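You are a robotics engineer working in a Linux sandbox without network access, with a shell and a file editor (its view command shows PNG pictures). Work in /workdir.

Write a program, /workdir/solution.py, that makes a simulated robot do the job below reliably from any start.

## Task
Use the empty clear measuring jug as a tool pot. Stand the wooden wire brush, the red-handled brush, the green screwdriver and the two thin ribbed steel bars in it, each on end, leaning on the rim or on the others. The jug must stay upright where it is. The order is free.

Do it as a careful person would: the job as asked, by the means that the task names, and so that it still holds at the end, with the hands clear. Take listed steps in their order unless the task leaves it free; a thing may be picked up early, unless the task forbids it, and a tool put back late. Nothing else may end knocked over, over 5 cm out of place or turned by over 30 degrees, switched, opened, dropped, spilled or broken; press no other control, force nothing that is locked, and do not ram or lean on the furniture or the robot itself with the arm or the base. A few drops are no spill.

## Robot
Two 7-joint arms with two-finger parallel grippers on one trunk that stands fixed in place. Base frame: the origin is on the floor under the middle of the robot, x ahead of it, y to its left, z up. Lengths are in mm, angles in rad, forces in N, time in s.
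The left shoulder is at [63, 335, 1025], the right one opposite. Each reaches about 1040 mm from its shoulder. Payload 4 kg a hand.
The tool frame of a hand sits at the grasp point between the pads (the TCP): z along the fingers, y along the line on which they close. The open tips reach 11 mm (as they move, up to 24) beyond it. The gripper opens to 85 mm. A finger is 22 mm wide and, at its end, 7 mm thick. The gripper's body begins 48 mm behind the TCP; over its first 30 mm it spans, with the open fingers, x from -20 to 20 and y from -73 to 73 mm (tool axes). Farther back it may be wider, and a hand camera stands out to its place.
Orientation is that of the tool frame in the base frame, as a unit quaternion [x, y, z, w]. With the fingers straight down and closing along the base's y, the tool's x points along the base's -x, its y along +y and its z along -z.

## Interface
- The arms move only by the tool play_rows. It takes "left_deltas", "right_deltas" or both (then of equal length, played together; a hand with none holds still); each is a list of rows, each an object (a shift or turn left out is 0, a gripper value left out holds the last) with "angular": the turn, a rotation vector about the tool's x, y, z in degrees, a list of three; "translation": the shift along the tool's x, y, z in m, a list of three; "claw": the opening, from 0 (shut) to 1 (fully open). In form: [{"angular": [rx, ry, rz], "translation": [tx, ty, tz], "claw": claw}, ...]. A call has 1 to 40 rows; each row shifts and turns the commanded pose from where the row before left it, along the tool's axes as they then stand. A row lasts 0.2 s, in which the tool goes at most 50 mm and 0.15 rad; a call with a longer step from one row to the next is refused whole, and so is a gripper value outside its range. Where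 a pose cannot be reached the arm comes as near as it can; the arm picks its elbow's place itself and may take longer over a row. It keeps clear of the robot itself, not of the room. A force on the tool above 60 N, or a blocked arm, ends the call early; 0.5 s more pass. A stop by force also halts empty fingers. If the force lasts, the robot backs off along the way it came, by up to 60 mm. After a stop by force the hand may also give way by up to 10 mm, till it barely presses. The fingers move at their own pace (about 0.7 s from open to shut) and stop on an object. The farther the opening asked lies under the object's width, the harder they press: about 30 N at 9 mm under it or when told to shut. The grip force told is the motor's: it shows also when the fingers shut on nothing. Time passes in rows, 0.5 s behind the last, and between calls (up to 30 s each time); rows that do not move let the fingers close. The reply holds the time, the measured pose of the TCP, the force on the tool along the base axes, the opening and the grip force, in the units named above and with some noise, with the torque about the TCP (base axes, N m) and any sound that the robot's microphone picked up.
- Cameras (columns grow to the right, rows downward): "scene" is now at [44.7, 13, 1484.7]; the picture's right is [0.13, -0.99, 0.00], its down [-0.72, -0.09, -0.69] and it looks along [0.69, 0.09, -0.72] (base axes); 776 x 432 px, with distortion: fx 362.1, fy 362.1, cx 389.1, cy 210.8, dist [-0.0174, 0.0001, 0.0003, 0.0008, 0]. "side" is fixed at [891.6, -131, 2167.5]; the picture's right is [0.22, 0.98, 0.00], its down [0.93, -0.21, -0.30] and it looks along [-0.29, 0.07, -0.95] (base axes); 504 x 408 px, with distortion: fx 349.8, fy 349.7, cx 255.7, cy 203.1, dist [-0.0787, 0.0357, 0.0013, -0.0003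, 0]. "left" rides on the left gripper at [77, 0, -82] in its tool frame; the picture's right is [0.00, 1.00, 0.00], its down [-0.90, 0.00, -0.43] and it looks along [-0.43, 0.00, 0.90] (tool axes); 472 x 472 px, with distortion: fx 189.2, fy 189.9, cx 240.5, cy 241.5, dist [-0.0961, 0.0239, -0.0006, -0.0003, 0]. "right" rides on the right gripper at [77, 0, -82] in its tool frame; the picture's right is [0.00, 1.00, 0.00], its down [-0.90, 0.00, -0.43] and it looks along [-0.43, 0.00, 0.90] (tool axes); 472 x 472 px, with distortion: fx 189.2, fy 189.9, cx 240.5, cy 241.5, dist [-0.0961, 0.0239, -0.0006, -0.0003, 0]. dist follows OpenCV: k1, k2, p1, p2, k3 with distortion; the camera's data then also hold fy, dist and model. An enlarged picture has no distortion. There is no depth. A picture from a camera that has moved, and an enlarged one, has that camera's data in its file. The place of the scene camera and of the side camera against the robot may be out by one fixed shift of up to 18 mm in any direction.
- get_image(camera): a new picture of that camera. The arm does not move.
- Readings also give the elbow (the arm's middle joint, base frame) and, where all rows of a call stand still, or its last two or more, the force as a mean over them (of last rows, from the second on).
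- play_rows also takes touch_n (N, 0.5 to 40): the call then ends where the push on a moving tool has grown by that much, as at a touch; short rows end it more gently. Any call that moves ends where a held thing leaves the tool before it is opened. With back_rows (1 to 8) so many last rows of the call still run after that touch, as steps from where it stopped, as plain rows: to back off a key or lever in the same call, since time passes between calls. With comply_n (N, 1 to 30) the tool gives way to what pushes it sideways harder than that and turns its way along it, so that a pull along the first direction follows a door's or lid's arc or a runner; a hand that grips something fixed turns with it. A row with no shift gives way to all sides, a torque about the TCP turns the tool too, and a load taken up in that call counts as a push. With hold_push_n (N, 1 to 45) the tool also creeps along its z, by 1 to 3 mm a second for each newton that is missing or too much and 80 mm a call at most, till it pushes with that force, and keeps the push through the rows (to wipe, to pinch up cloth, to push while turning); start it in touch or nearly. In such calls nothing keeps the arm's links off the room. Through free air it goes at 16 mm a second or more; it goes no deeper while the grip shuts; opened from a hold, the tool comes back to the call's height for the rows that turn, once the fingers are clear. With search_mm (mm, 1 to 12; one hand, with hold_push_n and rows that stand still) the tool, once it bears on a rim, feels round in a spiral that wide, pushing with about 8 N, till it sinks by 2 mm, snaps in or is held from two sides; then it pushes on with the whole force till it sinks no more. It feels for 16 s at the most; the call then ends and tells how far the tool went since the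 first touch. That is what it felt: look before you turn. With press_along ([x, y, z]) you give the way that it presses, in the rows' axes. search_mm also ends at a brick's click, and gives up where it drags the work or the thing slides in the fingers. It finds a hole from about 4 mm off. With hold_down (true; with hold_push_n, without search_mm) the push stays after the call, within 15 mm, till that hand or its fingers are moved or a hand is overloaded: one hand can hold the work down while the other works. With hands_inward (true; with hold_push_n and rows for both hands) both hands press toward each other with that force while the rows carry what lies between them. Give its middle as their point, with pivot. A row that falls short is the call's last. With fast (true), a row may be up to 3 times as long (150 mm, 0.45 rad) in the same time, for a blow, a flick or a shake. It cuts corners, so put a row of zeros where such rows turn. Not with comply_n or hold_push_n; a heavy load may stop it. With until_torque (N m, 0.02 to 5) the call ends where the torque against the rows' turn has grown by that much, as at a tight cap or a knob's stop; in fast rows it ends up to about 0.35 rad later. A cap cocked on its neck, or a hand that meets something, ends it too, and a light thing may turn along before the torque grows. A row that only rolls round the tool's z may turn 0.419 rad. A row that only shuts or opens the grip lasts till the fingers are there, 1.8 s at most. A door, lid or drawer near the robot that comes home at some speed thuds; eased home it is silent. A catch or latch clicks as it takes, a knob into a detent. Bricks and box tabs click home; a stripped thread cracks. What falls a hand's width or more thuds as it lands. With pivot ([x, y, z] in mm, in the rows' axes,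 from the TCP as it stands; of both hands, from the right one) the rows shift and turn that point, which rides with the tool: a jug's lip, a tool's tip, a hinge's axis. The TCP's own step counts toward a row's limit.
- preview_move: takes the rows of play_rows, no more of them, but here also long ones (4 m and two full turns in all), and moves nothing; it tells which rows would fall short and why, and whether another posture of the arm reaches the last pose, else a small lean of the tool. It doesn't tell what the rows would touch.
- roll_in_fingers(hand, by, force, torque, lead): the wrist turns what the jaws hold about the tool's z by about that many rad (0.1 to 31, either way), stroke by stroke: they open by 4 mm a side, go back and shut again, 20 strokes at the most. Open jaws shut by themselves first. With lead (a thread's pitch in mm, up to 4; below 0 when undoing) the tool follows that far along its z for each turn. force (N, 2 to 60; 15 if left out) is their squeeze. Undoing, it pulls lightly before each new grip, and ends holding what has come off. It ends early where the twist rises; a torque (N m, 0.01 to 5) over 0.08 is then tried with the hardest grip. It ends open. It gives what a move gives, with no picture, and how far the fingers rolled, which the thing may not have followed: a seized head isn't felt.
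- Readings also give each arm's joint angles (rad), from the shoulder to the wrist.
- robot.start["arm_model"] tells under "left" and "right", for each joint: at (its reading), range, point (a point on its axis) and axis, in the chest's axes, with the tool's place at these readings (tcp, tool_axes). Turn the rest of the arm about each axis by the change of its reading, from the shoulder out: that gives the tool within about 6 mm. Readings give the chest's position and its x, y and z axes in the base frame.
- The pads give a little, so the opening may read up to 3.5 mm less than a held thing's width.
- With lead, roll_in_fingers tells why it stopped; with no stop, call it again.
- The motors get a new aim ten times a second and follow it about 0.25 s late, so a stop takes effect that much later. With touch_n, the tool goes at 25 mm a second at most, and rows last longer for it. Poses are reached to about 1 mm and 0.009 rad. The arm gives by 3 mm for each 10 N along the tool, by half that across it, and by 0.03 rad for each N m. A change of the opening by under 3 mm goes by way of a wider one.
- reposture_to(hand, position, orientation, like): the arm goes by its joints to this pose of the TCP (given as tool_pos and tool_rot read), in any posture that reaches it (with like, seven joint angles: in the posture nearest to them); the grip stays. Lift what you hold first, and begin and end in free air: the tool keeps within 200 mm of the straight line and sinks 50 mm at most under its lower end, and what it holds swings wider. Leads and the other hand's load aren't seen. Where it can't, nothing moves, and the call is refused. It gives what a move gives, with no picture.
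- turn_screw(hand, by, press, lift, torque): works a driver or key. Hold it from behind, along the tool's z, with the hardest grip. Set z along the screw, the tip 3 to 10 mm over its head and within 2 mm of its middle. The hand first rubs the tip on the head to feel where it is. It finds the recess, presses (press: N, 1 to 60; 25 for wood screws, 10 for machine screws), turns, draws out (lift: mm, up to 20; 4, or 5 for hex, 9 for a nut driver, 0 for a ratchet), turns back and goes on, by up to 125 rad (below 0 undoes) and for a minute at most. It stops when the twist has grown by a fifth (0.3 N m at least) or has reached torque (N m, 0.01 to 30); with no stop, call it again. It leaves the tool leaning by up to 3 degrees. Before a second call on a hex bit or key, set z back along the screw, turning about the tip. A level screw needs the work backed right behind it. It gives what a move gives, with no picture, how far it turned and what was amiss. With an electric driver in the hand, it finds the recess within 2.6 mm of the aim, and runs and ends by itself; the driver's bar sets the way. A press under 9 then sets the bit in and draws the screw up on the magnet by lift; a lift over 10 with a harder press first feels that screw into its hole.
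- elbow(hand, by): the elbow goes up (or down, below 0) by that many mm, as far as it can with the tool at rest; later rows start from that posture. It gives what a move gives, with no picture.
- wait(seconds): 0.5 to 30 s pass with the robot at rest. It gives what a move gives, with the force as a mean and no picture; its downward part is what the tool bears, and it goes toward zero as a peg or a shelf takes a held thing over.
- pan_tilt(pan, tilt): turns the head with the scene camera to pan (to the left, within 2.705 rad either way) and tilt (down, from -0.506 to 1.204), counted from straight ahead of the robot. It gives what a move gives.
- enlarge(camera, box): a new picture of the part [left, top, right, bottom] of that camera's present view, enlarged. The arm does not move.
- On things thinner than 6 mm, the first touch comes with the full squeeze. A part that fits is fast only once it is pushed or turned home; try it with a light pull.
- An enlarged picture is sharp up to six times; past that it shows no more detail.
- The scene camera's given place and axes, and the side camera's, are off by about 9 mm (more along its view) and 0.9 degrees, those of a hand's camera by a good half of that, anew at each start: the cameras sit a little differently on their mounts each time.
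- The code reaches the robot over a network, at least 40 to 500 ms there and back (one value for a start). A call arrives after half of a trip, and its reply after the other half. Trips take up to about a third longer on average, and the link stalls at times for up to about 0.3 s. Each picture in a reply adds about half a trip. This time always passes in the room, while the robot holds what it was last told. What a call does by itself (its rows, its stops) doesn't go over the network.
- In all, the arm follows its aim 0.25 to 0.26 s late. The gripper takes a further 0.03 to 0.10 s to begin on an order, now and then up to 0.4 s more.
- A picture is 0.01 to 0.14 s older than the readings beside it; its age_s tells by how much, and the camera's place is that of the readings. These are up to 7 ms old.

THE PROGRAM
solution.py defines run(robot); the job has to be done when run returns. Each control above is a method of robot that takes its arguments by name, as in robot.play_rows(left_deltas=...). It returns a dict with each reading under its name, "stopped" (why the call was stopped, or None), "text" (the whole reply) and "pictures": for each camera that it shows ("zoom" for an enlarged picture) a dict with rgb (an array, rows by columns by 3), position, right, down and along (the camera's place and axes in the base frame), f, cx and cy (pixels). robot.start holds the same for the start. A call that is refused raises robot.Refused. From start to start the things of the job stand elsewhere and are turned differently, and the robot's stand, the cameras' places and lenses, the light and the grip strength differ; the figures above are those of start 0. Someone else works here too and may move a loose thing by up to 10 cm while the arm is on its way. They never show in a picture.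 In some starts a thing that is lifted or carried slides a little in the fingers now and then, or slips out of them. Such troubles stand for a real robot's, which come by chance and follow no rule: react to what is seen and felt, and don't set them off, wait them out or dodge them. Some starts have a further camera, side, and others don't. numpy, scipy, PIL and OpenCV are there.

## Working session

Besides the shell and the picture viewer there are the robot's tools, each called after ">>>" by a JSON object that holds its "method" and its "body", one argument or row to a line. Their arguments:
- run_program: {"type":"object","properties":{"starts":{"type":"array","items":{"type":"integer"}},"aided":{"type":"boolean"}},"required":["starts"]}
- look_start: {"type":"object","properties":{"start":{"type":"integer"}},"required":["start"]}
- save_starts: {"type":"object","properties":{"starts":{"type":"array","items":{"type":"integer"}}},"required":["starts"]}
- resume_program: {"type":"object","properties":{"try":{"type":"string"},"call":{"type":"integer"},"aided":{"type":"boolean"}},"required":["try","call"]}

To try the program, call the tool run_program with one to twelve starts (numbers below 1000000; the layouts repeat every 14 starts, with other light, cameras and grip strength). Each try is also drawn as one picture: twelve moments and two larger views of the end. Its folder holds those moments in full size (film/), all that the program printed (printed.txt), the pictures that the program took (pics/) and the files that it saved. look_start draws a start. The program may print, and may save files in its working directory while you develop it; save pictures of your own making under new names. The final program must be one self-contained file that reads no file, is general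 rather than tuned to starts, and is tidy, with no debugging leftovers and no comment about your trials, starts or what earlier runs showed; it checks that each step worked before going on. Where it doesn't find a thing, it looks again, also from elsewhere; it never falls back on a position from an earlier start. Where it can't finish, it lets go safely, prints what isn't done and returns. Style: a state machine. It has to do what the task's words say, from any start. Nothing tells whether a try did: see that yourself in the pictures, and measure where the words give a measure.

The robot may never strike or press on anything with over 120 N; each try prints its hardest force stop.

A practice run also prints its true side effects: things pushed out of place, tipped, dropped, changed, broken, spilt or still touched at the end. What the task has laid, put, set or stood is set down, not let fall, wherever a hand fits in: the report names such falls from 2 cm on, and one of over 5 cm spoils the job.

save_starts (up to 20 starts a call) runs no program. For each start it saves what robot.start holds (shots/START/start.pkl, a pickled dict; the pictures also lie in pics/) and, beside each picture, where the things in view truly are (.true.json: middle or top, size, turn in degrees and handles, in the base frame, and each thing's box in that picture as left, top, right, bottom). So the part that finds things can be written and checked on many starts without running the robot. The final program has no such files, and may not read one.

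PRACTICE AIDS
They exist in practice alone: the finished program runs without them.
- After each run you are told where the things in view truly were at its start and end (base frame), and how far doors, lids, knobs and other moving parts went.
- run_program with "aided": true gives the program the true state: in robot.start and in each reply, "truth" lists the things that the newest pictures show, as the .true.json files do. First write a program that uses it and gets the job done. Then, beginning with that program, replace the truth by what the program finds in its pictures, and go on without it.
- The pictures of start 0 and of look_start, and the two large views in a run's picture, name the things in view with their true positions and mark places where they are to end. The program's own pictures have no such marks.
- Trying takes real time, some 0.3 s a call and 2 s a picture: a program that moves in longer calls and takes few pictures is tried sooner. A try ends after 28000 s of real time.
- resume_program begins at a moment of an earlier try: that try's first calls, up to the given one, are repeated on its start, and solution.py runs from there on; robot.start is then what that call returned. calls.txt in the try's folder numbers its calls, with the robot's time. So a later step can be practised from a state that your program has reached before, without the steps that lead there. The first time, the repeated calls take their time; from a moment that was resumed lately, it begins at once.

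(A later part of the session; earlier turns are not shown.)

```bash
cd /workdir/dev; cat src/30_jug.py src/35_bench.py src/40_arm.py
```

```text
# ---------------------------------------------------------------- the jug

@dataclass
class Jug:
    """base is the middle of its underside; handle is the bearing of its handle."""
    base: np.ndarray
    handle: float = 0.0
    doubted: bool = False
    HEIGHT, FLOOR, WALL, RING = 145.0, 4.0, 3.0, 40.5

    @classmethod
    def radius(cls, height):
        return 49 + 11 * height / cls.HEIGHT

    def balls(self):
        heights = np.linspace(20, self.HEIGHT - 25, 8)
        return self.base + UP * heights[:, None], self.radius(heights) + 4

    def unveil(self, view):
        """Allows for the jug's hazy wall, behind which red and steel look paler and wood can't be told."""
        rings = [self.base + UP * h + heading(np.arange(24) * np.pi / 12) * self.radius(h) for h in (0, self.HEIGHT)]
        outline = cv2.convexHull(np.rint(view.project(np.vstack(rings))).astype(np.int32))
        behind = cv2.fillConvexPoly(np.zeros(view.rgb.shape[:2], np.uint8), outline, 1) > 0
        view.looks["amber"][behind] = np.nan
        view.looks["red"][behind] = np.minimum(2 * view.looks["red"][behind], 1)
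        view.looks["steel"][behind] = 1.7 * view.looks["steel"][behind] - 0.2

    def clearance(self, points, solid):
        """Signed distance to the jug with its handle and spout; solid counts its inside as taken."""
        d = points - self.base
        height, out = d[..., 2], np.hypot(d[..., 0], d[..., 1])
        beyond = out - self.radius(np.clip(height, 0, self.HEIGHT))
        side = beyond if solid else np.abs(beyond + self.WALL / 2) - self.WALL / 2
        body = corner_distance(side, height - self.HEIGHT)
        along, across = d @ heading(self.handle), np.abs(d @ heading(self.handle + np.pi / 2))
        handle = corner_distance(corner_distance(np.abs(along - 80) - 22, across - 12), height - 142)
        spout = np.hypot(np.hypot(along + 65, across), height - 137) - 9
        return np.minimum(body, np.minimum(handle, spout))


def corner_distance(a, b):
    """Signed distance to the region where both signed distances are negative."""
    return np.hypot(np.maximum(a, 0), np.maximum(b, 0)) + np.minimum(np.maximum(a, b), 0)


def outline_support(bases, view, gap):
    """How much of a jug's outline shows as a step from hazy to clear bench, for each base."""
    toward = view.position - bases
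    bearing = np.arctan2(toward[:, 1:2], toward[:, :1])
    graze = np.arccos(np.minimum(Jug.radius(toward[:, 2:]) / np.hypot(toward[:, :1], toward[:, 1:2]), 1))
    rise, foot, top = np.linspace(10, 135, 9), np.linspace(-1, 1, 13), np.linspace(0, 1, 15)
    angles = bearing + np.hstack([graze * foot, graze + 0 * rise, 0 * rise - graze, graze + 2 * (np.pi - graze) * top])
    heights = np.concatenate([2 + 0 * foot, rise, rise, Jug.HEIGHT + 0 * top])[:, None]
    inner, outer = (view.sample(view.looks["haze"], bases[:, None] + UP * heights
                                + heading(angles) * (Jug.radius(heights) + d), np.nan) for d in (-gap, gap))
    return np.nansum(np.clip((inner - outer) / 0.05, -1, 1) - 0.15, axis=1) / len(heights)


def ring_support(bases, view):
    """How much of the thin dark ring under a jug's floor shows, for each base."""
    around = heading(np.linspace(0, 2 * np.pi, 40, endpoint=False))
    inner, ring, outer = (view.sample(view.light, bases[:, None] + UP + around * (Jug.RING + d)) for d in (-3, 0, 3))
    return np.clip((np.minimum(inner, outer) - ring) / 0.08, 0, 1).mean(1)


def fit_jug(views, level, near=None, reach=None):
    """Finds the jug, anywhere or within reach of a place; returns its base and the support, about 0.6 a view."""
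    def score(rows):
        bases = np.column_stack([rows, np.full(len(rows), level)])
        return sum(outline_support(bases, view, 2.5) + 0.5 * ring_support(bases, view) for view in views)

    bases = Grid.plane(level, 3 if near is None else 2).reshape(-1, 3)
    if near is not None:
        bases = bases[np.linalg.norm(bases - near, axis=1) < reach]
    coarse = sum(outline_support(bases, view, 5) for view in views)
    xy, value = refine(score, bases[coarse.argmax(), :2], [4, 4])
    return np.append(xy, level), value


def find_handle(jug, views):
    """The handle's bearing: a strip of haze stands off there, and the red scale lies 84 degrees before it."""
    bearings = np.radians(np.arange(0, 360, 3))
    strip = np.array([(72, 132), (84, 128), (92, 115), (94, 100), (95, 85), (95, 70), (95, 55), (95, 42)])
    points = jug.base + heading(bearings)[:, None] * strip[:, :1] + UP * strip[:, 1:]
    outward, heights = heading(bearings - np.radians(84))[:, None], np.arange(25, 135, 1.5)[:, None]
    scale = jug.base + outward * jug.radius(heights) + UP * heights
    total = 0
    for view in views:
        across = unit(np.cross(np.gradient(points, axis=1), points - view.position))
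        haze = np.where(view.cover(*jug.balls()), np.float32(np.nan), view.looks["haze"])
        left, middle, right = (view.sample(haze, points + d * across, np.nan) for d in (-14, 0, 14))
        total = total + np.nansum(np.clip((middle - np.fmax(left, right)) / 0.03, -0.3, 1), axis=1)
        facing = np.abs(dot(unit(scale - view.position), outward))
        total = total + np.nansum(facing * view.sample(view.looks["print"], scale), axis=1)
    return bearings[ndimage.gaussian_filter1d(total, 1, mode="wrap").argmax()]


def fit_standing(tool, jug, views):
    """Looks for the tool standing in the jug, by preference as it stood; returns its foot and axis, or None.

    A pose is a row of: where the foot stands, where the axis passes the rim's height, how far the foot is raised.
    """
    kind, rise, stood = tool.kind, jug.HEIGHT - jug.FLOOR, tool.place == "jug"
    before = np.concatenate([(tool.point(s / tool.axis[2]) - jug.base)[:2] for s in (0, rise)] + [[0]]) if stood else 0

    def poses(rows):
        feet = jug.base + np.column_stack([rows[:, :2], jug.FLOOR + np.abs(rows[:, 4])])
        return feet, unit(np.column_stack([rows[:, 2:4] - rows[:, :2], np.full(len(rows), rise)]))

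    def score(rows):
        outside = np.maximum(np.hypot(*rows[:, :2].T) - 45, 0) + np.maximum(np.hypot(*rows[:, 2:4].T) - 55, 0)
        moved = stood * (0.001 * np.hypot(*(rows - before)[:, :2].T) + 0.003 * np.hypot(*(rows - before)[:, 2:4].T))
        return support(kind, *poses(rows), views) - 0.05 * outside - 0.006 * np.abs(rows[:, 4]) - moved

    rows = np.random.default_rng(2).uniform(-1, 1, (12000, 5)) * [46, 46, 55, 55, 0]
    starts = list(rows[np.argsort(-score(rows))[:3]]) + [before] * stood
    row, _ = max((refine(score, start, [7, 7, 5, 5, 3], rounds=10) for start in starts), key=lambda fit: fit[1])
    feet, axes = poses(row[None])
    return (feet[0], axes[0]) if support(kind, feet, axes, views)[0] > (0.03 if stood else 0.25) else None

# ---------------------------------------------------------------- the bench

class Bench:
    """The bench's extent and the heights of what stands on it, apart from the jug and the tools."""
    CELL = np.array([4.0, 4.0, 8.0])

    def __init__(self, views, level):
        self.level, self.field = level, None
        self.bare = np.array([view.sample(view.bare, Grid.plane(level), np.nan) for view in views])
        share = np.nansum(self.bare, 0) / np.maximum(np.sum(~np.isnan(self.bare), 0), 1)
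        parts, _ = ndimage.label(cv2.erode((share > 0.7).astype(np.uint8), disc(2)))
        top = parts == np.bincount(parts[parts > 0]).argmax()
        outline = cv2.boxPoints(cv2.minAreaRect(np.argwhere(top)[:, ::-1].astype(np.float32)))
        self.top = cv2.fillConvexPoly(np.zeros(top.shape, np.uint8), np.rint(outline).astype(np.int32), 1) > 0
        self.inset = ndimage.distance_transform_edt(self.top) * Grid.STEP
        self.front = Grid.XY[self.top][:, 0].min()

    def map_clutter(self, views, jug, tools):
        plane = Grid.plane(self.level)
        clear = np.any(self.bare > 0.7, axis=0) | (np.linalg.norm(plane - jug.base, axis=-1) < 56)
        for tool in tools:
            clear |= stamp(*tool.balls(), margin=7) > 0
        standing = cv2.morphologyEx((self.top & ~clear).astype(np.uint8), cv2.MORPH_OPEN, disc(3)) > 0
        self.heights = np.zeros(standing.shape, np.float32)
        self.heights[standing] = self.carve(views, plane[standing], cv2.erode((self.top & clear).astype(np.uint8), disc(3)))
        self.heights = cv2.morphologyEx(cv2.morphologyEx(self.heights, cv2.MORPH_CLOSE, disc(2)), cv2.MORPH_OPEN, disc(2))
        self.heights = cv2.morphologyEx(self.heights, cv2.MORPH_CLOSE, disc(7))
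        self.heights[~self.top & (np.cumsum(self.top, axis=0) > 0)] = 900
        depth = self.heights[::2, ::2, None] - np.arange(0, 400, self.CELL[2], dtype=np.float32)
        self.field = np.where(depth > 0, -np.minimum(depth, 60), ndimage.distance_transform_edt(depth <= 0, self.CELL) - 2)

    def clearance(self, points):
        """Signed distance to what stands on the bench and to the wall behind it."""
        cells = (points - np.append(Grid.LOW, self.level)) / self.CELL
        return ndimage.map_coordinates(self.field, np.moveaxis(cells, -1, 0), order=1, mode="nearest")

    def carve(self, views, cells, clear):
        """A column is empty where some view sees bare bench through it; it ends above its last taken part."""
        heights, open_above = np.zeros(len(cells)), np.ones(len(cells), bool)
        for height in np.arange(6, 260, 6):
            points = cells + UP * height
            empty, taken = np.zeros(len(cells), bool), np.zeros(len(cells))
            for view in views:
                seen = view.sample(view.bare, points, np.nan)
                empty |= seen > 0.7
                taken += (seen < 0.3) & (Grid.at(clear, view.ground(view.project(points), self.level)) > 0)
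            open_above = ~empty & ((taken >= 2) | open_above)
            heights[open_above] = height
        return heights + 6


def stamp(centres, radii, margin=0):
    """A map of the top heights of these balls."""
    tops = np.zeros(Grid.XY.shape[:2], np.float32)
    for centre, radius in sorted(zip(centres, radii), key=lambda ball: ball[0][2] + ball[1]):
        row, column = np.rint((centre[:2] - Grid.LOW) / Grid.STEP).astype(int)
        cv2.circle(tops, (int(column), int(row)), round((radius + margin) / Grid.STEP), float(centre[2] + radius), -1)
    return tops


# ---------------------------------------------------------------- the arms

def tip_reach(opening):
    """How far the fingertips stand beyond the TCP; they swing forward as they shut."""
    return np.sqrt(57.15 ** 2 - (opening / 2 - 5) ** 2) - 32.85


def hand_balls(opening):
    """The hand in its own axes as rows of (x, y, z, radius); the first 12 are the fingers' ends."""
    pad, tip = opening / 2, tip_reach(opening)
    link = np.array([4, pad + 16, tip - 47, 14])
    knuckle = np.array([4, 48 + opening / 12, -65 - opening / 4, 15])
    fingers = [(6.5, pad + 3.5, tip - 4.5, 4.5), (5, pad + 5.5, tip - 16, 6.5), (5, pad + 6, tip - 30, 7),
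               link, (link + knuckle) / 2, knuckle]
    rows = [np.multiply(ball, (x, y, 1, 1)) for ball in fingers for x in (-1, 1) for y in (-1, 1)]
    rows += [(0, y, z, 21) for y in (-22, 0, 22) for z in (-68, -92)]
    rows += [(0, 0, z, 39) for z in (-125, -160, -195, -230, -265)] + [(0, 0, -309, 50)]
    rows += [(-43, y, z, 13) for y in (-7, 7) for z in (-92, -109)]
    rows += [(80, 0, -98, 19), (55, 0, -112, 15)] + [(58, y, -151, 23) for y in (-28, 0, 28)]
    return np.array(rows, float)


def place_points(points, p, R):
    """Points given in a hand's axes, for any number of poses of that hand."""
    return p[..., None, :] + points @ np.swapaxes(R, -1, -2)


def hand_frame(bearing, pitch):
    """A hand that points this way (degrees), with its camera on top."""
    z = heading(np.radians(bearing)) * np.cos(np.radians(pitch)) - UP * np.sin(np.radians(pitch))
    y = heading(np.radians(bearing - 90))
    return np.column_stack([np.cross(y, z), y, z])


class Arm:
    """One arm's kinematics, for many postures at once."""

    def __init__(self, model, chest):
        self.home, (self.low, self.high) = np.array(model["at"]), np.array(model["range"]).T
        self.points, self.axes = np.array(model["point"]) + chest, unit(model["axis"])
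        self.tcp = np.array(model["tcp"]) + chest
        self.frame = Rotation.from_matrix(np.array(model["tool_axes"]).T).as_matrix()

    def forward(self, q):
        """The TCP's place and axes, and a point on each joint's axis with its direction."""
        R, t, points, axes = np.eye(3)[None], np.zeros((len(q), 3)), [], []
        for i in range(7):
            points.append(R @ self.points[i] + t)
            axes.append(R @ self.axes[i] + 0 * t)
            R = R @ turn(np.outer(q[:, i] - self.home[i], self.axes[i]))
            t = points[-1] - R @ self.points[i]
        return R @ self.tcp + t, R @ self.frame, np.stack(points, 1), np.stack(axes, 1)

    def inverse(self, p, R, q, steps, swivel=None, tolerance=0.004):
        """From the postures q toward the pose, and the elbow toward its swivel; also tells which of them got there."""
        for step in range(steps):
            place, frame, points, axes = self.forward(q)
            error = np.hstack([(p - place) / 400, Rotation.from_matrix(R @ frame.transpose(0, 2, 1)).as_rotvec()])
            J = np.concatenate([np.cross(axes, place[:, None] - points) / 400, axes], 2)
            pull = np.zeros_like(q)
            if swivel is not None and step < steps - 5:
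                pull[:, 2] = 0.3 * (swivel - q[:, 2])
            rest = error - np.einsum("nji,nj->ni", J, pull)
            for _ in range(2):
                move = pull + (J @ np.linalg.solve(J.transpose(0, 2, 1) @ J + 1e-3 * np.eye(6), rest[..., None]))[..., 0]
                J = J * ~((q <= self.low + 0.16) & (move < 0) | (q >= self.high - 0.16) & (move > 0))[..., None]
            move /= np.maximum(1, 2 * np.abs(move).max(1, keepdims=True))
            q = np.clip(q + move, self.low + 0.15, self.high - 0.15)
        return q, np.linalg.norm(error, axis=1) < tolerance

    def track(self, now, places, frames):
        """The postures, from this one on, that the arm takes when it is led through the poses, as far as it gets."""
        postures = [now]
        for p, R in zip(places, frames):
            q, reached = self.inverse(p, R, postures[-1][None], 3, tolerance=0.015)
            if not reached[0] or np.abs(q - postures[-1]).max() > 0.3:
                break
            postures.append(q[0])
        return np.array(postures)

    def bend(self, p, R):
        """About how far the wrist is bent at these poses, with the elbow up; infinite where they are out of reach."""
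        upper, fore = np.linalg.norm(np.diff(self.points[1::2], axis=0), axis=1)
        way = p - 309 * R[..., 2] - self.points[1]
        span, way = np.linalg.norm(way, axis=-1, keepdims=True), unit(way)
        cos = np.clip((span ** 2 + fore ** 2 - upper ** 2) / (2 * span * fore), -1, 1)
        forearm = way * cos + unit(way * way[..., 2:] - UP) * np.sqrt(1 - cos ** 2)
        return np.where(np.abs(span[..., 0] - 518) < 210, np.arccos(np.clip(dot(forearm, R[..., 2]), -1, 1)), np.inf)

    def within_reach(self, p, R):
        return self.bend(p, R) < 1.9

    def postures(self, poses, now):
        """Postures at the first pose from which the arm can follow the others smoothly, the nearest first."""
        if not all(self.within_reach(*pose) for pose in poses):
            return []
        way = poses[0][0] - 309 * poses[0][1][:, 2] - self.points[1]
        swing = np.arctan2(way[1], way[0]) * self.axes[0, 2]
        seeds = np.array([now] + [(swing, 0.5, swivel, 1.5, *wrist) for swivel in (0, -0.6, 0.6)
                                  for wrist in itertools.product((-1.6, 0, 1.6), (-1, 1), (-2, 0, 2))])
        first, good = self.inverse(*poses[0], seeds, 26, np.append(0, seeds[1:, 2]))
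        q = first = first[good & (np.abs(first[:, 0]) < 1.4) & (np.abs(first[:, 2]) < 0.9)]
        smooth = np.ones(len(q), bool)
        for pose in poses[1:] if len(q) else ():
            after, reached = self.inverse(*pose, q, 7)
            q, smooth = after, smooth & reached & (np.abs(after - q).max(1) < 0.9)
        cost = (np.linalg.norm(first - now, axis=1) + 3 * np.abs(first[:, 2]) + np.maximum(np.abs(first[:, 4]) - 2, 0)
                + 1.2 * (first[:, 5] * now[5] < 0) + 5 * np.maximum(np.abs(q[:, 6]) - 2.6, 0))
        found = []
        for i in np.argsort(cost):
            if smooth[i] and all(np.abs(first[i] - other).max() > 1 for other in found):
                found.append(first[i])
        return found

    def balls(self, q, hand):
        """The arm with the given balls of its hand (and load), for each posture: centres and radii."""
        p, R, joints, _ = self.forward(q)
        shares = np.array([0.8, 0.6, 0.4, 0.2, 0])[:, None]
        links = [joints[:, 3:4] + shares * (joints[:, end:end + 1] - joints[:, 3:4]) for end in (5, 1)]
        return np.concatenate([place_points(hand[:, :3], p, R), *links], 1), np.append(hand[:, 3], [50] * 10)


@dataclass
class Hold:
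    """A tool in a hand: its foot and axis in the hand's axes, and the fingers' opening on it."""
    tool: Tool
    foot: np.ndarray
    axis: np.ndarray
    opening: float

    def balls(self):
        kind = self.tool.kind
        s = np.append(np.arange(4, kind.length - 6, 9), kind.length - 4)
        thick, spare = kind.half_thickness(s), kind.half_width(s) - kind.half_thickness(s)
        middle = self.foot + np.outer(s, self.axis)
        rows = [np.column_stack([middle + np.outer(spare * side, (0, 1, 0)), thick])[(spare > 0) | (side > 0)]
                for side in (-1, 1)]
        if kind.bristles:
            tufts = middle[s > kind.bristles + 8] + 20 * unit(np.cross(self.axis, (0, 1, 0)))
            rows.append(np.column_stack([tufts, np.full(len(tufts), 13)]))
        return np.vstack(rows)
```

```bash
cd /workdir/dev; cat src/50_plan.py src/60_body.py
```

```text
# ---------------------------------------------------------------- planning

HOVER = 70
FULL_CROWN = WIRE_BRUSH.length + 6


@dataclass
class Room:
    """What a moving hand has to keep clear of. Until the bench is mapped, all of it counts as cluttered.

    crown is the height that the jug and the tools in it may reach.
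    """
    level: float
    bench: Bench
    jug: Jug
    tools: list
    other_arm: tuple
    crown: float

    def clearance(self, points):
        """Signed distance to everything but the bench's top."""
        gaps = [points[..., 0] + np.maximum(np.abs(points[..., 1]) - 150, 0) - 200]
        gaps.append(self.bench.clearance(points) if self.bench else points[..., 2] - self.level - 255)
        if self.jug:
            gaps.append(self.jug.clearance(points, solid=True))
        gaps += [tool.clearance(points) for tool in self.tools]
        for a, b, radius in self.other_arm:
            share = np.clip((points - a) @ (b - a) / np.sum((b - a) ** 2), 0, 1)
            gaps.append(np.linalg.norm(points - a - share[..., None] * (b - a), axis=-1) - radius)
        return np.minimum.reduce(gaps)

    def gaps(self, centres, radii):
        return np.minimum(self.clearance(centres), centres[..., 2] - self.level) - radii

    def berth(self, points):
        """Signed distance to all the space that tools in the jug could lean into."""
        d = points - self.jug.base
        spread = np.clip(62 + 0.8 * (d[..., 2] - Jug.HEIGHT), 50, 125)
        return corner_distance(np.hypot(d[..., 0], d[..., 1]) - spread, d[..., 2] - self.crown)

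    def margins(self, centres, radii):
        """On a new last axis: the gaps to what there is, and to where the tools in the jug could be."""
        gaps = self.gaps(centres, radii)
        return np.stack([gaps, self.berth(centres) - radii + 15 if self.crown > Jug.HEIGHT else gaps], -1)

    def tightness(self, hand, p, R):
        """A cost for bringing the hand down to these poses at the bench; 100 or more where it isn't clear."""
        centres = place_points(hand[:, :3], np.array([p + UP * lift for lift in (0, HOVER / 2, HOVER)]), R)
        gaps = [self.clearance(centres)] + [tool.clearance(centres) - 15 for tool in self.tools if tool.place == "jug"]
        gap, berth = ((part - hand[:, 3]).min((0, -1)) for part in (np.min(gaps, axis=0), self.berth(centres)))
        return np.maximum(16 - gap, 0) / 3 + np.maximum(5 - berth, 0) / 5 + 100 * (gap < 3)

    def slack(self, centres, radii):
        """By how much a way (steps by balls) keeps more than a safe margin, which may be less near its ends."""
        least, wanted = self.margins(centres, radii).min(1), 20
        for end in (0, -1):
            away = np.linalg.norm(centres - centres[end], axis=-1).mean(1, keepdims=True)
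            wanted = np.minimum(wanted, least[end] - 3 + 0.1 * away)
        return (least - wanted).min()


def line(start, frame, p, R, step, angle):
    """Places and axes along a straight move, apart by no more than the step and the angle."""
    spin = Rotation.from_matrix(frame.T @ R).as_rotvec()
    count = int(max(np.linalg.norm(p - start) / step, np.linalg.norm(spin) / angle)) + 1
    shares = np.arange(1, count + 1)[:, None] / count
    return start + shares * (p - start), frame @ turn(shares * spin)


def plan_glide(arm, room, start, goal, now, posture, balls):
    """Places and axes on a clear way, straight or up, across and down, that ends near the posture; or None."""
    (here, frame), (p, R) = start, goal
    tops = max(here[2], p[2]) + np.array([1, 50, 110])
    for via in [[]] + [[(np.append(here[:2], top), frame), (np.append(p[:2], top), R)] for top in tops]:
        corners = [start, *via, goal]
        places, frames = map(np.concatenate, zip(*(line(*a, *b, 25, 0.09) for a, b in zip(corners, corners[1:]))))
        q = arm.track(now, places, frames)
        if len(q) > len(places) and np.abs(q[-1] - posture).max() < 0.8 and np.abs(q[:, 5]).min() > 0.35:
            centres, radii = arm.balls(q, balls)
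            if room.slack(centres[:, :-6], radii[:-6]) >= 0:
                return places, frames
    return None


def plan_route(arm, room, start, goals, balls, load=None):
    """Postures that lead clear of everything to one of the goals, or None.

    load is a point in the hand's axes that is best kept low and over the bench.
    """
    along = np.linspace(0, 4, 33)[1:-1]
    blend = np.maximum(1 - np.abs(along[:, None] - np.arange(5)), 0)

    def knots(rows):
        return np.hstack([np.tile(start, (len(rows), 1)), rows, np.tile(goal, (len(rows), 1))]).reshape(-1, 5, 7)

    def swept(q):
        centres, radii = arm.balls(q, balls)
        return centres[:, :-6], radii[:-6]

    def costs(rows):
        path = knots(rows)
        q = (blend @ path).reshape(-1, 7)
        centres, radii = swept(q)
        pace = np.linalg.norm(np.gradient(centres[:, 0].reshape(len(rows), -1, 3), axis=1), axis=-1).reshape(-1, 1)
        parts = [np.linalg.norm(np.maximum(35 - room.margins(centres, radii), 0), axis=1) * np.sqrt(pace / 20 + 0.1), 0.4 * pace,
                 np.diff(path, axis=1) * [40, 40, 60, 40, 25, 25, 20],
                 300 * np.maximum(np.maximum(arm.low + 0.12 - path, path - arm.high + 0.12), 0)]
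        if start[5] * goal[5] > 0:
            parts.append(300 * np.maximum(0.45 - path[..., 5] * np.sign(goal[5]), 0))
        if load is not None:
            point = place_points(load[None], *arm.forward(q)[:2])[:, 0]
            parts += [0.15 * np.maximum(room.bench.front + 110 - point[:, 0], 0), 0.015 * (point[:, 2] - room.level)]
        return np.hstack([part.reshape(len(rows), -1) for part in parts])

    def slopes(row):
        values = costs(np.vstack([row, row + 0.01 * np.eye(len(row))]))
        return (values[1:] - values[0]).T / 0.01

    best, most, rng = None, -10, np.random.default_rng(5)
    for goal, (lift, scatter) in itertools.product(goals, [(0.1, 0), (0.45, 0)] + [(0.3, 0.4)] * 4):
        guess = np.linspace(start, goal, 5)[1:-1] - lift * (np.arange(7) == 1) + scatter * rng.normal(size=7)
        fit = least_squares(lambda row: costs(row[None])[0], guess.ravel(), slopes, max_nfev=14, ftol=0.01, x_scale=0.3)
        path = np.clip(knots(fit.x[None])[0], arm.low + 0.02, arm.high - 0.02)
        slack = room.slack(*swept(np.linspace(path[:-1], path[1:], 20, axis=1).reshape(-1, 7)))
        if slack > most:
            best, most = path[1:], slack
        if most >= -3 * (scatter > 0):
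            break
    return best


@dataclass
class Grasp:
    """s: where along the tool; slant, roll: the hand's angles to it in degrees; flip: -1 puts the camera at the foot."""
    s: float
    slant: float
    roll: float
    flip: int
    spare: float

    def width(self, tool):
        return 2 * tool.kind.half_width(self.s)

    def opening(self, tool):
        return min(self.width(tool) + self.spare, 84)

    def pose(self, tool, level):
        """The hand's place and axes, and whether the shut fingertips then reach far enough round the tool."""
        down = turn(tool.axis * np.radians(self.roll)) @ unit(tool.axis * tool.axis[2] - UP)
        sin, cos = np.sin(np.radians(self.slant)), np.cos(np.radians(self.slant))
        x, z = self.flip * (sin * tool.axis + cos * down), sin * down - cos * tool.axis
        R = np.column_stack([x, np.cross(z, x), z])
        spot, resting = tool.point(self.s), level + tool.kind.half_thickness(self.s)
        spot[2] = resting if spot[2] < resting + 4 else spot[2]
        p = spot - z * tip_reach(self.width(tool))
        lowest = min(lowest_tip(p, R, opening) for opening in (self.width(tool), self.opening(tool)))
        depth = min((lowest - level - 1) / -z[2], 18)
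        return p + z * depth, R, depth + 5 * abs(cos / sin) > max(tool.kind.half_thickness(self.s) / 2 - 5, -1.5)

    def hold(self, tool, p, R):
        return Hold(tool, R.T @ (tool.foot - p), R.T @ tool.axis, self.width(tool))


def lowest_tip(p, R, opening):
    return p[2] + R[2, 2] * tip_reach(opening) - 11 * abs(R[2, 0]) - (opening / 2 + 7) * abs(R[2, 1])


def spares(kind):
    """How much wider than the tool the fingers may open, with a cost; widest where bristles may stick out."""
    return zip((52, 30, 18) if kind.bristles else (30, 18), (0, 2, 4))


def standing_grasps(kind):
    """Grasps from which the tool can be stood up, each with a cost."""
    rolls = [0, kind.roll / 2, -kind.roll / 2, kind.roll, -kind.roll] if kind.roll else [0]
    return [(i + 1.5 * j + abs(roll) / 5 + tight, Grasp(s, slant, roll, 1, spare))
            for i, s in enumerate(kind.holds) for j, slant in enumerate(kind.slants)
            for roll in rolls for spare, tight in spares(kind)]


def carrying_grasps(kind):
    """Grasps near the balance point, good enough to lay the tool elsewhere, each with a cost."""
    slants, steep = (90, 79, 101, 67, 113, 55, 125, 45, 135), 6 if kind is BAR else 12
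    rolls = (0, 10, -10, 18, -18, 26, -26) if kind.roll else (0, 7, -7, 14, -14, 21, -21)
    return [(abs(off) / 12 + abs(slant - 90) / steep + abs(roll) / (5 if kind.roll else 3) + tight, Grasp(kind.balance + off, slant, roll, flip, spare))
            for off in (0, 22, -22, 45, -45, 68, -68, 90, -90) for slant in slants for roll in rolls
            for flip in (1, -1) for spare, tight in spares(kind) if abs(off) < 50 or kind is BAR]


def usable_grasps(tool, grasps, arm, room, now):
    """Yields (cost, grasp, postures over it) for the grasps that are clear and within reach, the best first."""
    ranked = []
    for cost, grasp in grasps:
        p, R, bites = grasp.pose(tool, room.level)
        if bites and arm.within_reach(p + UP * HOVER, R):
            hand = hand_balls(grasp.opening(tool))
            height = (place_points(hand[12:, :3], p, R)[:, 2] - hand[12:, 3]).min() - room.level
            cost += room.tightness(hand, p, R) + max(16 - height, 0) / 3
            if height > 4 and cost < 100:
                ranked.append((cost, grasp, p, R))
    for cost, grasp, p, R in sorted(ranked, key=lambda row: row[0])[:25]:
        postures = arm.postures([(p + UP * HOVER, R), (p, R)], now)
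        if postures:
            yield cost, grasp, postures


@dataclass
class Rake:
    """Not a grasp: the open fingertips go down behind the tool at s and draw it to one side (1 or -1) by the stroke."""
    s: float
    side: int
    pitch: float
    stroke: float

    def opening(self, _):
        return 55

    def way(self, tool):
        return self.side * unit(np.cross(UP, tool.axis))

    def pose(self, tool, level):
        """As that of a grasp."""
        way, opening = self.way(tool), self.opening(tool)
        R, hand = hand_frame(np.degrees(np.arctan2(-way[1], -way[0])), self.pitch), hand_balls(opening)
        p = tool.point(self.s) - R[:, 2] * tip_reach(opening)
        p[2] += max(level + 1, tool.point(self.s)[2] - tool.kind.half_thickness(self.s) - 6) - lowest_tip(p, R, opening)
        while (tool.clearance(place_points(hand[:, :3], p, R)) - hand[:, 3]).min() < 8:
            p -= 2 * way
        return p, R, True


def rakes(tool, arm, room):
    """Rakes that draw the tool nearer to the arm or into the open without meeting anything, each with a cost."""
    (centres, radii), found = tool.balls(), []

    def awkwardness(shift):
        far = np.linalg.norm(tool.point(tool.kind.balance) + shift - arm.points[1])
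        near_jug = np.linalg.norm(centres + shift - room.jug.base, axis=1).min()
        return max(far - 640, 0) + max(170 - near_jug, 0) + max(45 - np.mean(room.clearance(centres + shift) - radii), 0)

    for off, side, pitch, stroke in itertools.product(range(-90, 61, 30), (1, -1), (85, 70, 57, 46, 37, 30), (35, 70, 110)):
        rake = Rake(tool.kind.balance + off, side, pitch, stroke)
        shifts = np.outer(np.arange(stroke, 15, -20), rake.way(tool))
        swept, gain = centres + shifts[:, None], awkwardness(0) - awkwardness(shifts[0])
        if gain > 20 and (room.clearance(swept) - radii).min() > 6 and Grid.at(room.bench.inset, swept).min() > 25:
            p, R, _ = rake.pose(tool, room.level)
            tight = room.tightness(hand_balls(rake.opening(tool)), p + shifts, R).max()
            found.append((abs(off) / 10 + (90 - pitch) / 15 - gain / 25 + tight, rake))
    return found


def release_opening(hold):
    return min(hold.opening + 14, 85)


@dataclass
class Stand:
    """The hand's pose with the tool standing in the jug, the rise from there to above all, the postures up there."""
    p: np.ndarray
    R: np.ndarray
    rise: np.ndarray
    postures: list
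    cost: float


def stand_poses(hold, room, rows):
    """The hand's places, axes and rises that stand the held tool on the jug's floor.

    A row holds: the bearing of the tool's lean, its foot's place along and across that bearing, its gap to the rim,
    the hand's bearing, and how far the way in is slanted from the plumb line (0) to the tool's axis (1).
    """
    jug, outward, facing, tool = room.jug, heading(rows[:, 0]), heading(rows[:, 4]), hold.balls()
    tool = tool[(tool[:, :3] - hold.foot) @ hold.axis > 90]
    feet = jug.base + UP * (jug.FLOOR + 1) + outward * rows[:, 1:2] + np.cross(UP, outward) * rows[:, 2:3]
    ahead = unit(UP - hold.axis * hold.axis[2])
    in_hand = np.array([hold.axis, ahead, np.cross(hold.axis, ahead)])
    at_rim = np.full(len(rows), 30.0)
    for _ in range(4):
        axes = unit(jug.base + UP * jug.HEIGHT + outward * at_rim[:, None] - feet)
        ahead = unit(facing - axes * dot(axes, facing)[:, None])
        R = np.stack([axes, ahead, np.cross(axes, ahead)], -1) @ in_hand
        p = feet - R @ hold.foot
        gaps = jug.clearance(place_points(tool[:, :3], p, R), solid=False) - tool[:, 3]
        at_rim += gaps.min(1) - np.maximum(rows[:, 3], 3)
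    return p, R, (room.crown + 20) * (UP + np.clip(rows[:, 5:], 0, 1) * (axes / axes[:, 2:] - UP))


def plan_stand(hold, side, arm, room, now, failed=(), like=None):
    """How to stand the held tool in the jug, by preference all but leaning on the rim; None if there is no way.

    The tool gets there in a straight line from above, and the open hand leaves backward.
    failed holds pairs of places of the hand and the foot where it stuck; like is an orientation to stay close to.
    """
    jug, kind, rng = room.jug, hold.tool.kind, np.random.default_rng(3)
    tool, hand, flat = hold.balls(), hand_balls(release_opening(hold)), kind.half_width(170) > 1.5 * kind.half_thickness(170)
    lowest = (tool[:, :3] - hold.foot) @ hold.axis < 25

    def score(rows, lifts=(0, 18, 36, 56, 80, 108, 136, 165, 200), backs=(30, 70)):
        p, R, rise = stand_poses(hold, room, rows)
        outward, axes = heading(rows[:, 0]), R @ hold.axis
        lean = np.degrees(np.arcsin(dot(axes, outward)))
        bends = np.array([arm.bend(p + rise * share, R) for share in (0, 0.5, 1)] + [arm.bend(p - 70 * R[..., 2], R)])
        cost = (0.5 * np.maximum(14 - lean, 0) + 4 * np.abs(rows[:, 2]) / np.maximum(45 - rows[:, 1], 10)
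                + 0.3 * np.maximum(rows[:, 3] - 3, 0) + 0.5 * np.abs(rows[:, 5]) + 2 * np.abs(rows[:, 4] * -side - 0.95)
                + 5 * flat * (1 - np.abs(dot(unit(R[..., 2] * (1, 1, 0)), outward))) + 10 * np.maximum(0.4 - bends.min(0), 0)
                + kind.lean[2] * (1 - np.cos(rows[:, 0] - np.radians(kind.lean[0]))) + 0.08 * np.abs(rows[:, 1] - kind.lean[1]))
        if like is not None:
            cost += 4 * Rotation.from_matrix(R @ like.T).magnitude()
        places = np.array([p + rise * lift / rise[:, 2:] for lift in lifts] + [p - R[..., 2] * back for back in backs])
        hand_gap = room.gaps(place_points(hand[:, :3], places, R), hand[:, 3]).min((0, 2))
        points = place_points(tool[:, :3], places[:len(lifts)], R)
        walls = jug.clearance(points, solid=False) - tool[:, 3]
        wall_gap, foot_gap = walls.min((0, 2)), walls[-4:, :, lowest].min((0, 2))
        gaps = [other.clearance(points) for other in room.tools if other.place == "jug"]
        for spot, foot in failed:
            cost += 8 * ramp(np.linalg.norm(p - spot, axis=1), 40, 0)
            gaps.append(np.linalg.norm(points - foot, axis=-1) - 6)
        tool_gap = np.min([(gap - tool[:, 3]).min((0, 2)) for gap in gaps] + [np.full(len(rows), 99)], axis=0)
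        cost += (np.maximum(28 - hand_gap, 0) ** 2 / 25 + np.maximum(12 - tool_gap, 0) ** 2 / 10
                 + np.maximum(13 - foot_gap, 0) ** 2 / 6)
        tight = (hand_gap < 5) | (tool_gap < -3) | (wall_gap < 1.5) | (foot_gap < 6)
        return -cost - 100 * (tight | (lean < 4) | (bends.max(0) > 1.85))

    rows = rng.uniform((-np.pi, -36, -14, -20, -0.7, -0.5), (np.pi, 38, 14, 25, 1.9, 1), (4000, 6))
    rows[:, 4], rows[:, 5] = -side * rows[:, 4], np.maximum(rows[:, 5], 0)
    rows = rows[np.argsort(-score(rows, (0,), ()))[:300]]
    rows, fits = rows[np.argsort(-score(rows))], []
    while len(rows) and len(fits) < 3:
        fits.append(refine(score, rows[0], (0.2, 6, 4, 5, 0.2, 0.25), rounds=5, count=50))
        rows = rows[(np.cos(rows[:, 0] - rows[0, 0]) < 0.8) | (np.abs(rows[:, 4] - rows[0, 4]) > 0.5)]
    for row, value in sorted(fits, key=lambda fit: -fit[1]):
        p, R, rise = (part[0] for part in stand_poses(hold, room, row[None]))
        postures = arm.postures([(p + rise * share, R) for share in (1, 0.67, 0.33, 0)] + [(p - 70 * R[:, 2], R)], now)
        if postures and value > -100:
            return Stand(p, R, rise, postures, -value)
    return None


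def plan_laying(hold, arm, room, now, takers):
    """The hand's pose that lays the tool on a free patch of bench, from which it can be taken to be stood up.

    takers holds, for each arm that could take it from there, that arm and a cost.
    Returns (place, axes, postures over it), or None.
    """
    kind, rng, count = hold.tool.kind, np.random.default_rng(4), 9000
    here, frame = (part[0] for part in arm.forward(now[None])[:2])
    axis = unit(heading(0) + UP * kind.slope)
    laid = Tool(kind, "bench", UP * (room.level + kind.rest[0]) - axis * kind.length / 2, axis)
    middles = rng.uniform((room.bench.front, here[1] - 500, 0), (room.bench.front + 450, here[1] + 500, 0), (count, 3))
    turns = turn(np.outer(rng.uniform(-np.pi, np.pi, count), UP))
    points = place_points(laid.point(np.linspace(0, kind.length, 14)), middles, turns)
    free = np.minimum(room.clearance(points).min(1) - kind.profile[:, 1].max() - 16, Grid.at(room.bench.inset, points).min(1) - 30)
    middles, turns, free = middles[free > 0], turns[free > 0], free[free > 0]

    def rate(arm, room, p, R, opening):
        """The hand's pose at each place, and a cost for its being there."""
        p, R, hand = middles + turns @ p, turns @ R, hand_balls(opening) + (0, 0, 0, 5)
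        far = ~(arm.within_reach(p, R) & arm.within_reach(p + UP * (HOVER + 15), R))
        return p, R, room.tightness(hand, p, R) + 100 * far

    ahead, down = unit(UP - hold.axis * hold.axis[2]), unit(axis * axis[2] - UP)
    R = np.column_stack([axis, down, np.cross(axis, down)]) @ np.array([hold.axis, ahead, np.cross(hold.axis, ahead)])
    p, R, cost = rate(arm, room, laid.foot - R @ hold.foot, R, hold.opening + 18)
    grasp, alone = standing_grasps(kind)[0][1], replace(room, other_arm=(), crown=FULL_CROWN)
    again = [rate(taker, alone, *grasp.pose(way, room.level)[:2], grasp.opening(way))[2] + extra
             for taker, extra in takers for way in laid.ways()]
    cost += (np.minimum(np.min(again, axis=0), 40) + np.linalg.norm(p - here, axis=1) / 150
             + Rotation.from_matrix(R @ frame.T).magnitude() / 2 + np.maximum(40 - free, 0) / 8)
    options = [(cost[i] + np.linalg.norm(postures[0] - now) / 2, p[i], R[i], postures) for i in np.argsort(cost)[:12]
               if cost[i] < 100 and (postures := arm.postures([(p[i] + UP * HOVER, R[i]), (p[i], R[i])], now))]
    return min(options, key=lambda option: option[0])[1:] if options else None


# ---------------------------------------------------------------- the robot

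class Dropped(Exception):
    """The tool has left the fingers."""


class Blocked(Exception):
    """A move couldn't be made as planned."""


class Refused(Blocked):
    """The robot wouldn't begin a move."""


class Body:
    """The robot's readings, moves and pictures. Each move checks that it got through with its load."""

    def __init__(self, robot):
        self.robot, self.reading = robot, robot.start
        chest = np.array(robot.start["chest position"])
        self.arms = {hand: Arm(robot.start["arm_model"][hand], chest) for hand in HANDS}
        self.loads = dict.fromkeys(HANDS)
        self.lenses = {hand: robot.start["pictures"][hand] for hand in HANDS}
        self.lens_poses = {hand: self.pose(hand) for hand in HANDS}
        self.reading = robot.pan_tilt(pan=0, tilt=0.55)
        self.lenses["scene"] = robot.get_image(camera="scene")["pictures"]["scene"]
        self.mounts = {camera: np.zeros(6) for camera in self.lenses}
        self.bench_colours = {}

    def pose(self, hand):
        return (np.array(self.reading[hand + "_tool_pos"], float),
                Rotation.from_quat(self.reading[hand + "_tool_rot"]).as_matrix())

    def joints(self, hand):
        return np.array(self.reading[hand + "_joint angles"], float)

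    def opening(self, hand):
        return float(np.clip(self.reading[hand + "_width"], 0, 85))

    def hand_and_load(self, hand):
        """The hand and what it holds, as balls in its own axes."""
        return np.vstack([hand_balls(self.opening(hand))] + ([self.loads[hand].balls()] if self.loads[hand] else []))

    def balls(self, hand):
        """The hand and its arm as they stand now."""
        own = hand_balls(self.opening(hand))
        centres, radii = self.arms[hand].balls(self.joints(hand)[None], own)
        return np.vstack([place_points(own[:, :3], *self.pose(hand)), centres[0, len(own):]]), radii

    def outline(self, hand):
        """The same, roughly, as rods of (one end, other end, radius)."""
        (p, R), elbow = self.pose(hand), np.array(self.reading[hand + "_elbow"], float)
        wrist = p - 309 * R[:, 2]
        return (p - 45 * R[:, 2], p + R @ (20, 0, -150), 85), (p, wrist, 50), (wrist, elbow, 55)

    def call(self, hand, control, /, **arguments):
        """Runs a control; tells whether it was stopped."""
        try:
            self.reading = control(**arguments)
        except self.robot.Refused as refusal:
            raise Refused(str(refusal)) from refusal
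        if self.loads[hand] and self.opening(hand) < 0.4 * self.loads[hand].opening:
            raise Dropped
        return bool(self.reading["stopped"])

    def set_fingers(self, hand, opening):
        self.call(hand, self.robot.play_rows, **{hand + "_deltas": [{"claw": float(np.clip(opening / 85, 0, 1))}]})

    def trace(self, hand, places, frames, touch=None):
        """Goes through these poses, a row each. With touch (N) it ends at a touch and tells whether there was one."""
        rows, (p, R) = [], self.pose(hand)
        for place, frame in zip(places, frames):
            rows.append({"translation": (R.T @ (place - p) / 1000).tolist(),
                         "angular": Rotation.from_matrix(R.T @ frame).as_rotvec(degrees=True).tolist()})
            p, R = place, frame
        guard = {"touch_n": touch} if touch else {}
        rows += [] if touch else [{}]
        for first in range(0, len(rows), 40):
            if self.call(hand, self.robot.play_rows, **{hand + "_deltas": rows[first:first + 40]}, **guard):
                if touch:
                    return True
                raise Blocked(self.reading["stopped"])
        if np.linalg.norm(self.pose(hand)[0] - p) > 12:
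            raise Blocked("the hand fell short")
        return False

    def slide(self, hand, p, R=None, step=20, touch=None):
        """A straight move."""
        start, frame = self.pose(hand)
        return self.trace(hand, *line(start, frame, p, frame if R is None else R, step, 0.07), touch)

    def follow(self, hand, route, p, R):
        """Goes through the route's postures to the pose: by the joints or, where that is refused, by rows."""
        arm, corners = self.arms[hand], np.vstack([self.joints(hand), route])
        stops = np.vstack([np.linspace(a, b, int(np.abs(b - a).max() / 1.0) + 2)[1:] for a, b in zip(corners, corners[1:])])
        stops = np.vstack([stops[:-1][np.abs(stops[:-1, 5]) > 0.2], stops[-1]])
        places, frames = arm.forward(stops)[:2]
        places[-1], frames[-1] = p, R
        for q, place, frame in zip(stops, places, frames):
            try:
                if self.call(hand, self.robot.reposture_to, hand=hand, position=place.tolist(),
                             orientation=Rotation.from_matrix(frame).as_quat().tolist(), like=q.tolist()):
                    raise Blocked(self.reading["stopped"])
            except Refused:
                self.follow_by_rows(hand, q)
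                self.slide(hand, place, frame)

    def follow_by_rows(self, hand, q):
        """Leads the hand along the way that it would take by the joints, as far as the elbow will keep to that way."""
        arm, now = self.arms[hand], self.joints(hand)
        places, frames, joints, _ = arm.forward(np.linspace(now, q, int(np.abs(q - now).sum() / 0.09) + 3))
        elbows = arm.forward(arm.track(now, places[1:], frames[1:]))[2][:, 3]
        count = np.argmax(np.append(np.linalg.norm(elbows - joints[:len(elbows), 3], axis=1) > 70, True))
        self.trace(hand, places[1:count], frames[1:count])
        if count < len(places):
            raise Refused("the elbow can't keep to the way")

    def frame_around(self, camera, points):
        """The part of the camera's picture that holds these points."""
        lens = self.lenses[camera]
        if camera in HANDS:
            (p, R), (then, frame) = self.pose(camera), self.lens_poses[camera]
            points = then + (points - p) @ R @ frame.T
        size = np.array(lens["rgb"].shape[1::-1])
        d = (points - lens["position"]) @ np.array([lens[k] for k in ("right", "down", "along")]).T
        xy = np.clip(d[:, :2] / np.maximum(d[:, 2:], 1), -1.5, 1.5)
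        r2, (k1, k2) = dot(xy, xy)[:, None], lens.get("dist", (0, 0))[:2]
        uv = np.clip([lens["cx"], lens["cy"]] + lens["f"] * xy * (1 + k1 * r2 + k2 * r2 ** 2), 0, size)
        half = size * np.clip((np.ptp(uv, axis=0) / size).max(), 1 / 6, 1) / 2
        middle = np.clip((uv.min(0) + uv.max(0)) / 2, half, size - half)
        return np.concatenate([middle - half, middle + half])

    def look(self, camera, level, points=None, box=None):
        """A close picture of these points, or of this box, with the robot's own arms blanked out."""
        box = [round(edge) for edge in (self.frame_around(camera, points) if box is None else box)]
        view = View(camera, self.robot.enlarge(camera=camera, box=box)["pictures"]["zoom"], self.mounts[camera])
        view.read_colours(level, self.bench_colours.get(camera))
        for hand in HANDS:
            centres, radii = self.balls(hand)
            view.hide(centres, radii + 1)
        return view
```

```bash
cd /workdir/dev; sed -n '/-- looking/,/def plan_taking/p' src/70_job.py; cat build.py
```

```text
    # ------------------------------------------------------------ looking

    def look(self, cameras, points):
        return [self.body.look(camera, self.level, points) for camera in cameras]

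    def look_over_bench(self):
        return [self.body.look("scene", self.level, box_around((750, y, self.level), 230, 100)) for y in (400, 0, -400)]

    def tour(self, shift):
        """Pictures of the whole bench from both hands and from the head."""
        views = []
        for hand, side in HANDS.items():
            for (x, y), bearing, pitch in self.TOUR:
                place = np.array([x + shift, side * y, self.level + 300])
                poses = [(place + UP * lift, hand_frame(side * bearing, pitch - lift / 6)) for lift in (0, 50, 100)]
                if self.travel_to_any(hand, poses, 25):
                    width = self.body.lenses[hand]["rgb"].shape[1]
                    views.append(self.body.look(hand, self.level, box=width * np.array([0.16, 0.02, 0.84, 0.7])))
        return views + self.look_over_bench()

    def look_at_jug(self):
        points = box_around(self.jug.base, 115, 280)
        if self.hold:
            held = place_points(self.hold.balls()[:, :3], *self.body.pose(self.hand))
            points = np.vstack([points, box_around(held, 25, 25)])
        return self.look(self.body.lenses, points)

    def update_jug(self, views):
        """Follows the jug, and what stands in it, if it has been moved; tells whether it was seen."""
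        jug = self.jug
        base, value = fit_jug(views, self.level, jug.base, 130)
        shift = np.linalg.norm(base - jug.base)
        jug.doubted = value < (0.22 if shift < 5 else 0.4 if shift < 15 else 0.8)
        if shift > 2.5 and value > 0.4 and not jug.doubted:
            for tool in self.tools_at("jug"):
                tool.foot = tool.foot + base - jug.base
            jug.base = base
            if shift > 15:
                jug.handle = find_handle(jug, views)
        return not jug.doubted

    def update_lying(self, views):
        """Checks the tools on the bench, then searches it for those that are missing or in doubt."""
        blank(views, [tool for tool in self.tools_at("jug") if not tool.doubted])
        for tool in self.tools_at("bench"):
            if sightings(tool.kind, tool.foot, tool.axis, views)[0].max() > 0.7:
                pose = fit_lying(tool.kind, tool.foot, tool.axis, views, self.level)[:2]
                if not agreement(tool.kind, *pose, views, 0.5) > 0.55:
                    tool.place = None
                    continue
                tool.foot, tool.axis = pose
            blank(views, [tool])
        for tool in self.tools:
            if (tool.place is None or tool.doubted) and (pose := find_lying(tool.kind, views, self.level, self.bench.top)):
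                tool.put("bench", *pose, -UP)
                blank(views, [tool])

    def update_standing(self, views):
        """Checks how the tools in the jug stand, and whether a missing one is among them."""
        for view in views:
            self.jug.unveil(view)
        blank(views, self.tools_at("bench"))
        for tool in sorted(self.tools_at("jug", None), key=lambda tool: (not tool.place, PLAINEST.index(tool.kind))):
            pose = fit_standing(tool, self.jug, views)
            if pose:
                tool.put("jug", *pose, tool.face if tool.place else pose[1] * (1, 1, 0))
                blank(views, [tool])
            elif tool.place:
                tool.doubted = True

    def update_hold(self, views, wide=True):
        self.body.loads[self.hand] = fit_held(self.hold, *self.body.pose(self.hand), views, wide)
        self.follow_hold("hand")
        blank(views, [self.tool])

    def follow_hold(self, place):
        """Notes the held tool's pose in the room."""
        p, R = self.body.pose(self.hand)
        self.tool.put(place, p + R @ self.hold.foot, R @ self.hold.axis, R[:, 2])

    # ------------------------------------------------------------ deciding

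    def grasps(self, hand, tool, grasps):
        """The usable ones of these grasps, the best first; those at a spot where one has failed count as worse."""
        rated = [(cost + 4 * sum(np.linalg.norm(tool.point(grasp.s) - spot) < 7 for spot in self.failed_grasps), grasp)
                 for cost, grasp in grasps]
        return usable_grasps(tool, rated, self.body.arms[hand], self.room(hand, self.tool), self.body.joints(hand))

    def plan_stand(self, hand, hold, like=None):
        return plan_stand(hold, HANDS[hand], self.body.arms[hand], self.room(hand, self.tool), self.body.joints(hand),
                          self.failed_stands, like)

    def takers(self):
        """For each hand: what it would cost to stand the tool up from its usual grasp, or None."""
        tool = Tool(self.tool.kind, "bench", UP * (self.level + self.tool.kind.rest[0]), heading(0))
        grasp = standing_grasps(tool.kind)[0][1]
        hold, room = grasp.hold(tool, *grasp.pose(tool, self.level)[:2]), replace(self.room("left", self.tool), other_arm=())
        stands = {hand: plan_stand(hold, side, self.body.arms[hand], room, self.body.joints(hand)) for hand, side in HANDS.items()}
        return {hand: stand.cost / 3 if stand else 30 for hand, stand in stands.items()}

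    def hemmed_in(self, tool):
        """Whether the tool lies so near the jug that it would be hard to get at once others stand there."""
        room = Room(self.level, self.bench, self.jug, [], (), FULL_CROWN)
        costs = [next(usable_grasps(way, standing_grasps(way.kind), arm, room, self.body.joints(hand)), [100])[0]
                 for hand, arm in self.body.arms.items() for way in tool.ways()]
        return np.linalg.norm(tool.balls()[0] - self.jug.base, axis=1).min() < 190 and min(costs) > 5

    def plan_taking(self, hands, direct):
import glob
open('/workdir/dev/sol.py','w').write(''.join(open(f).read() for f in sorted(glob.glob('/workdir/dev/src/*.py'))).rstrip()+'\n')
```

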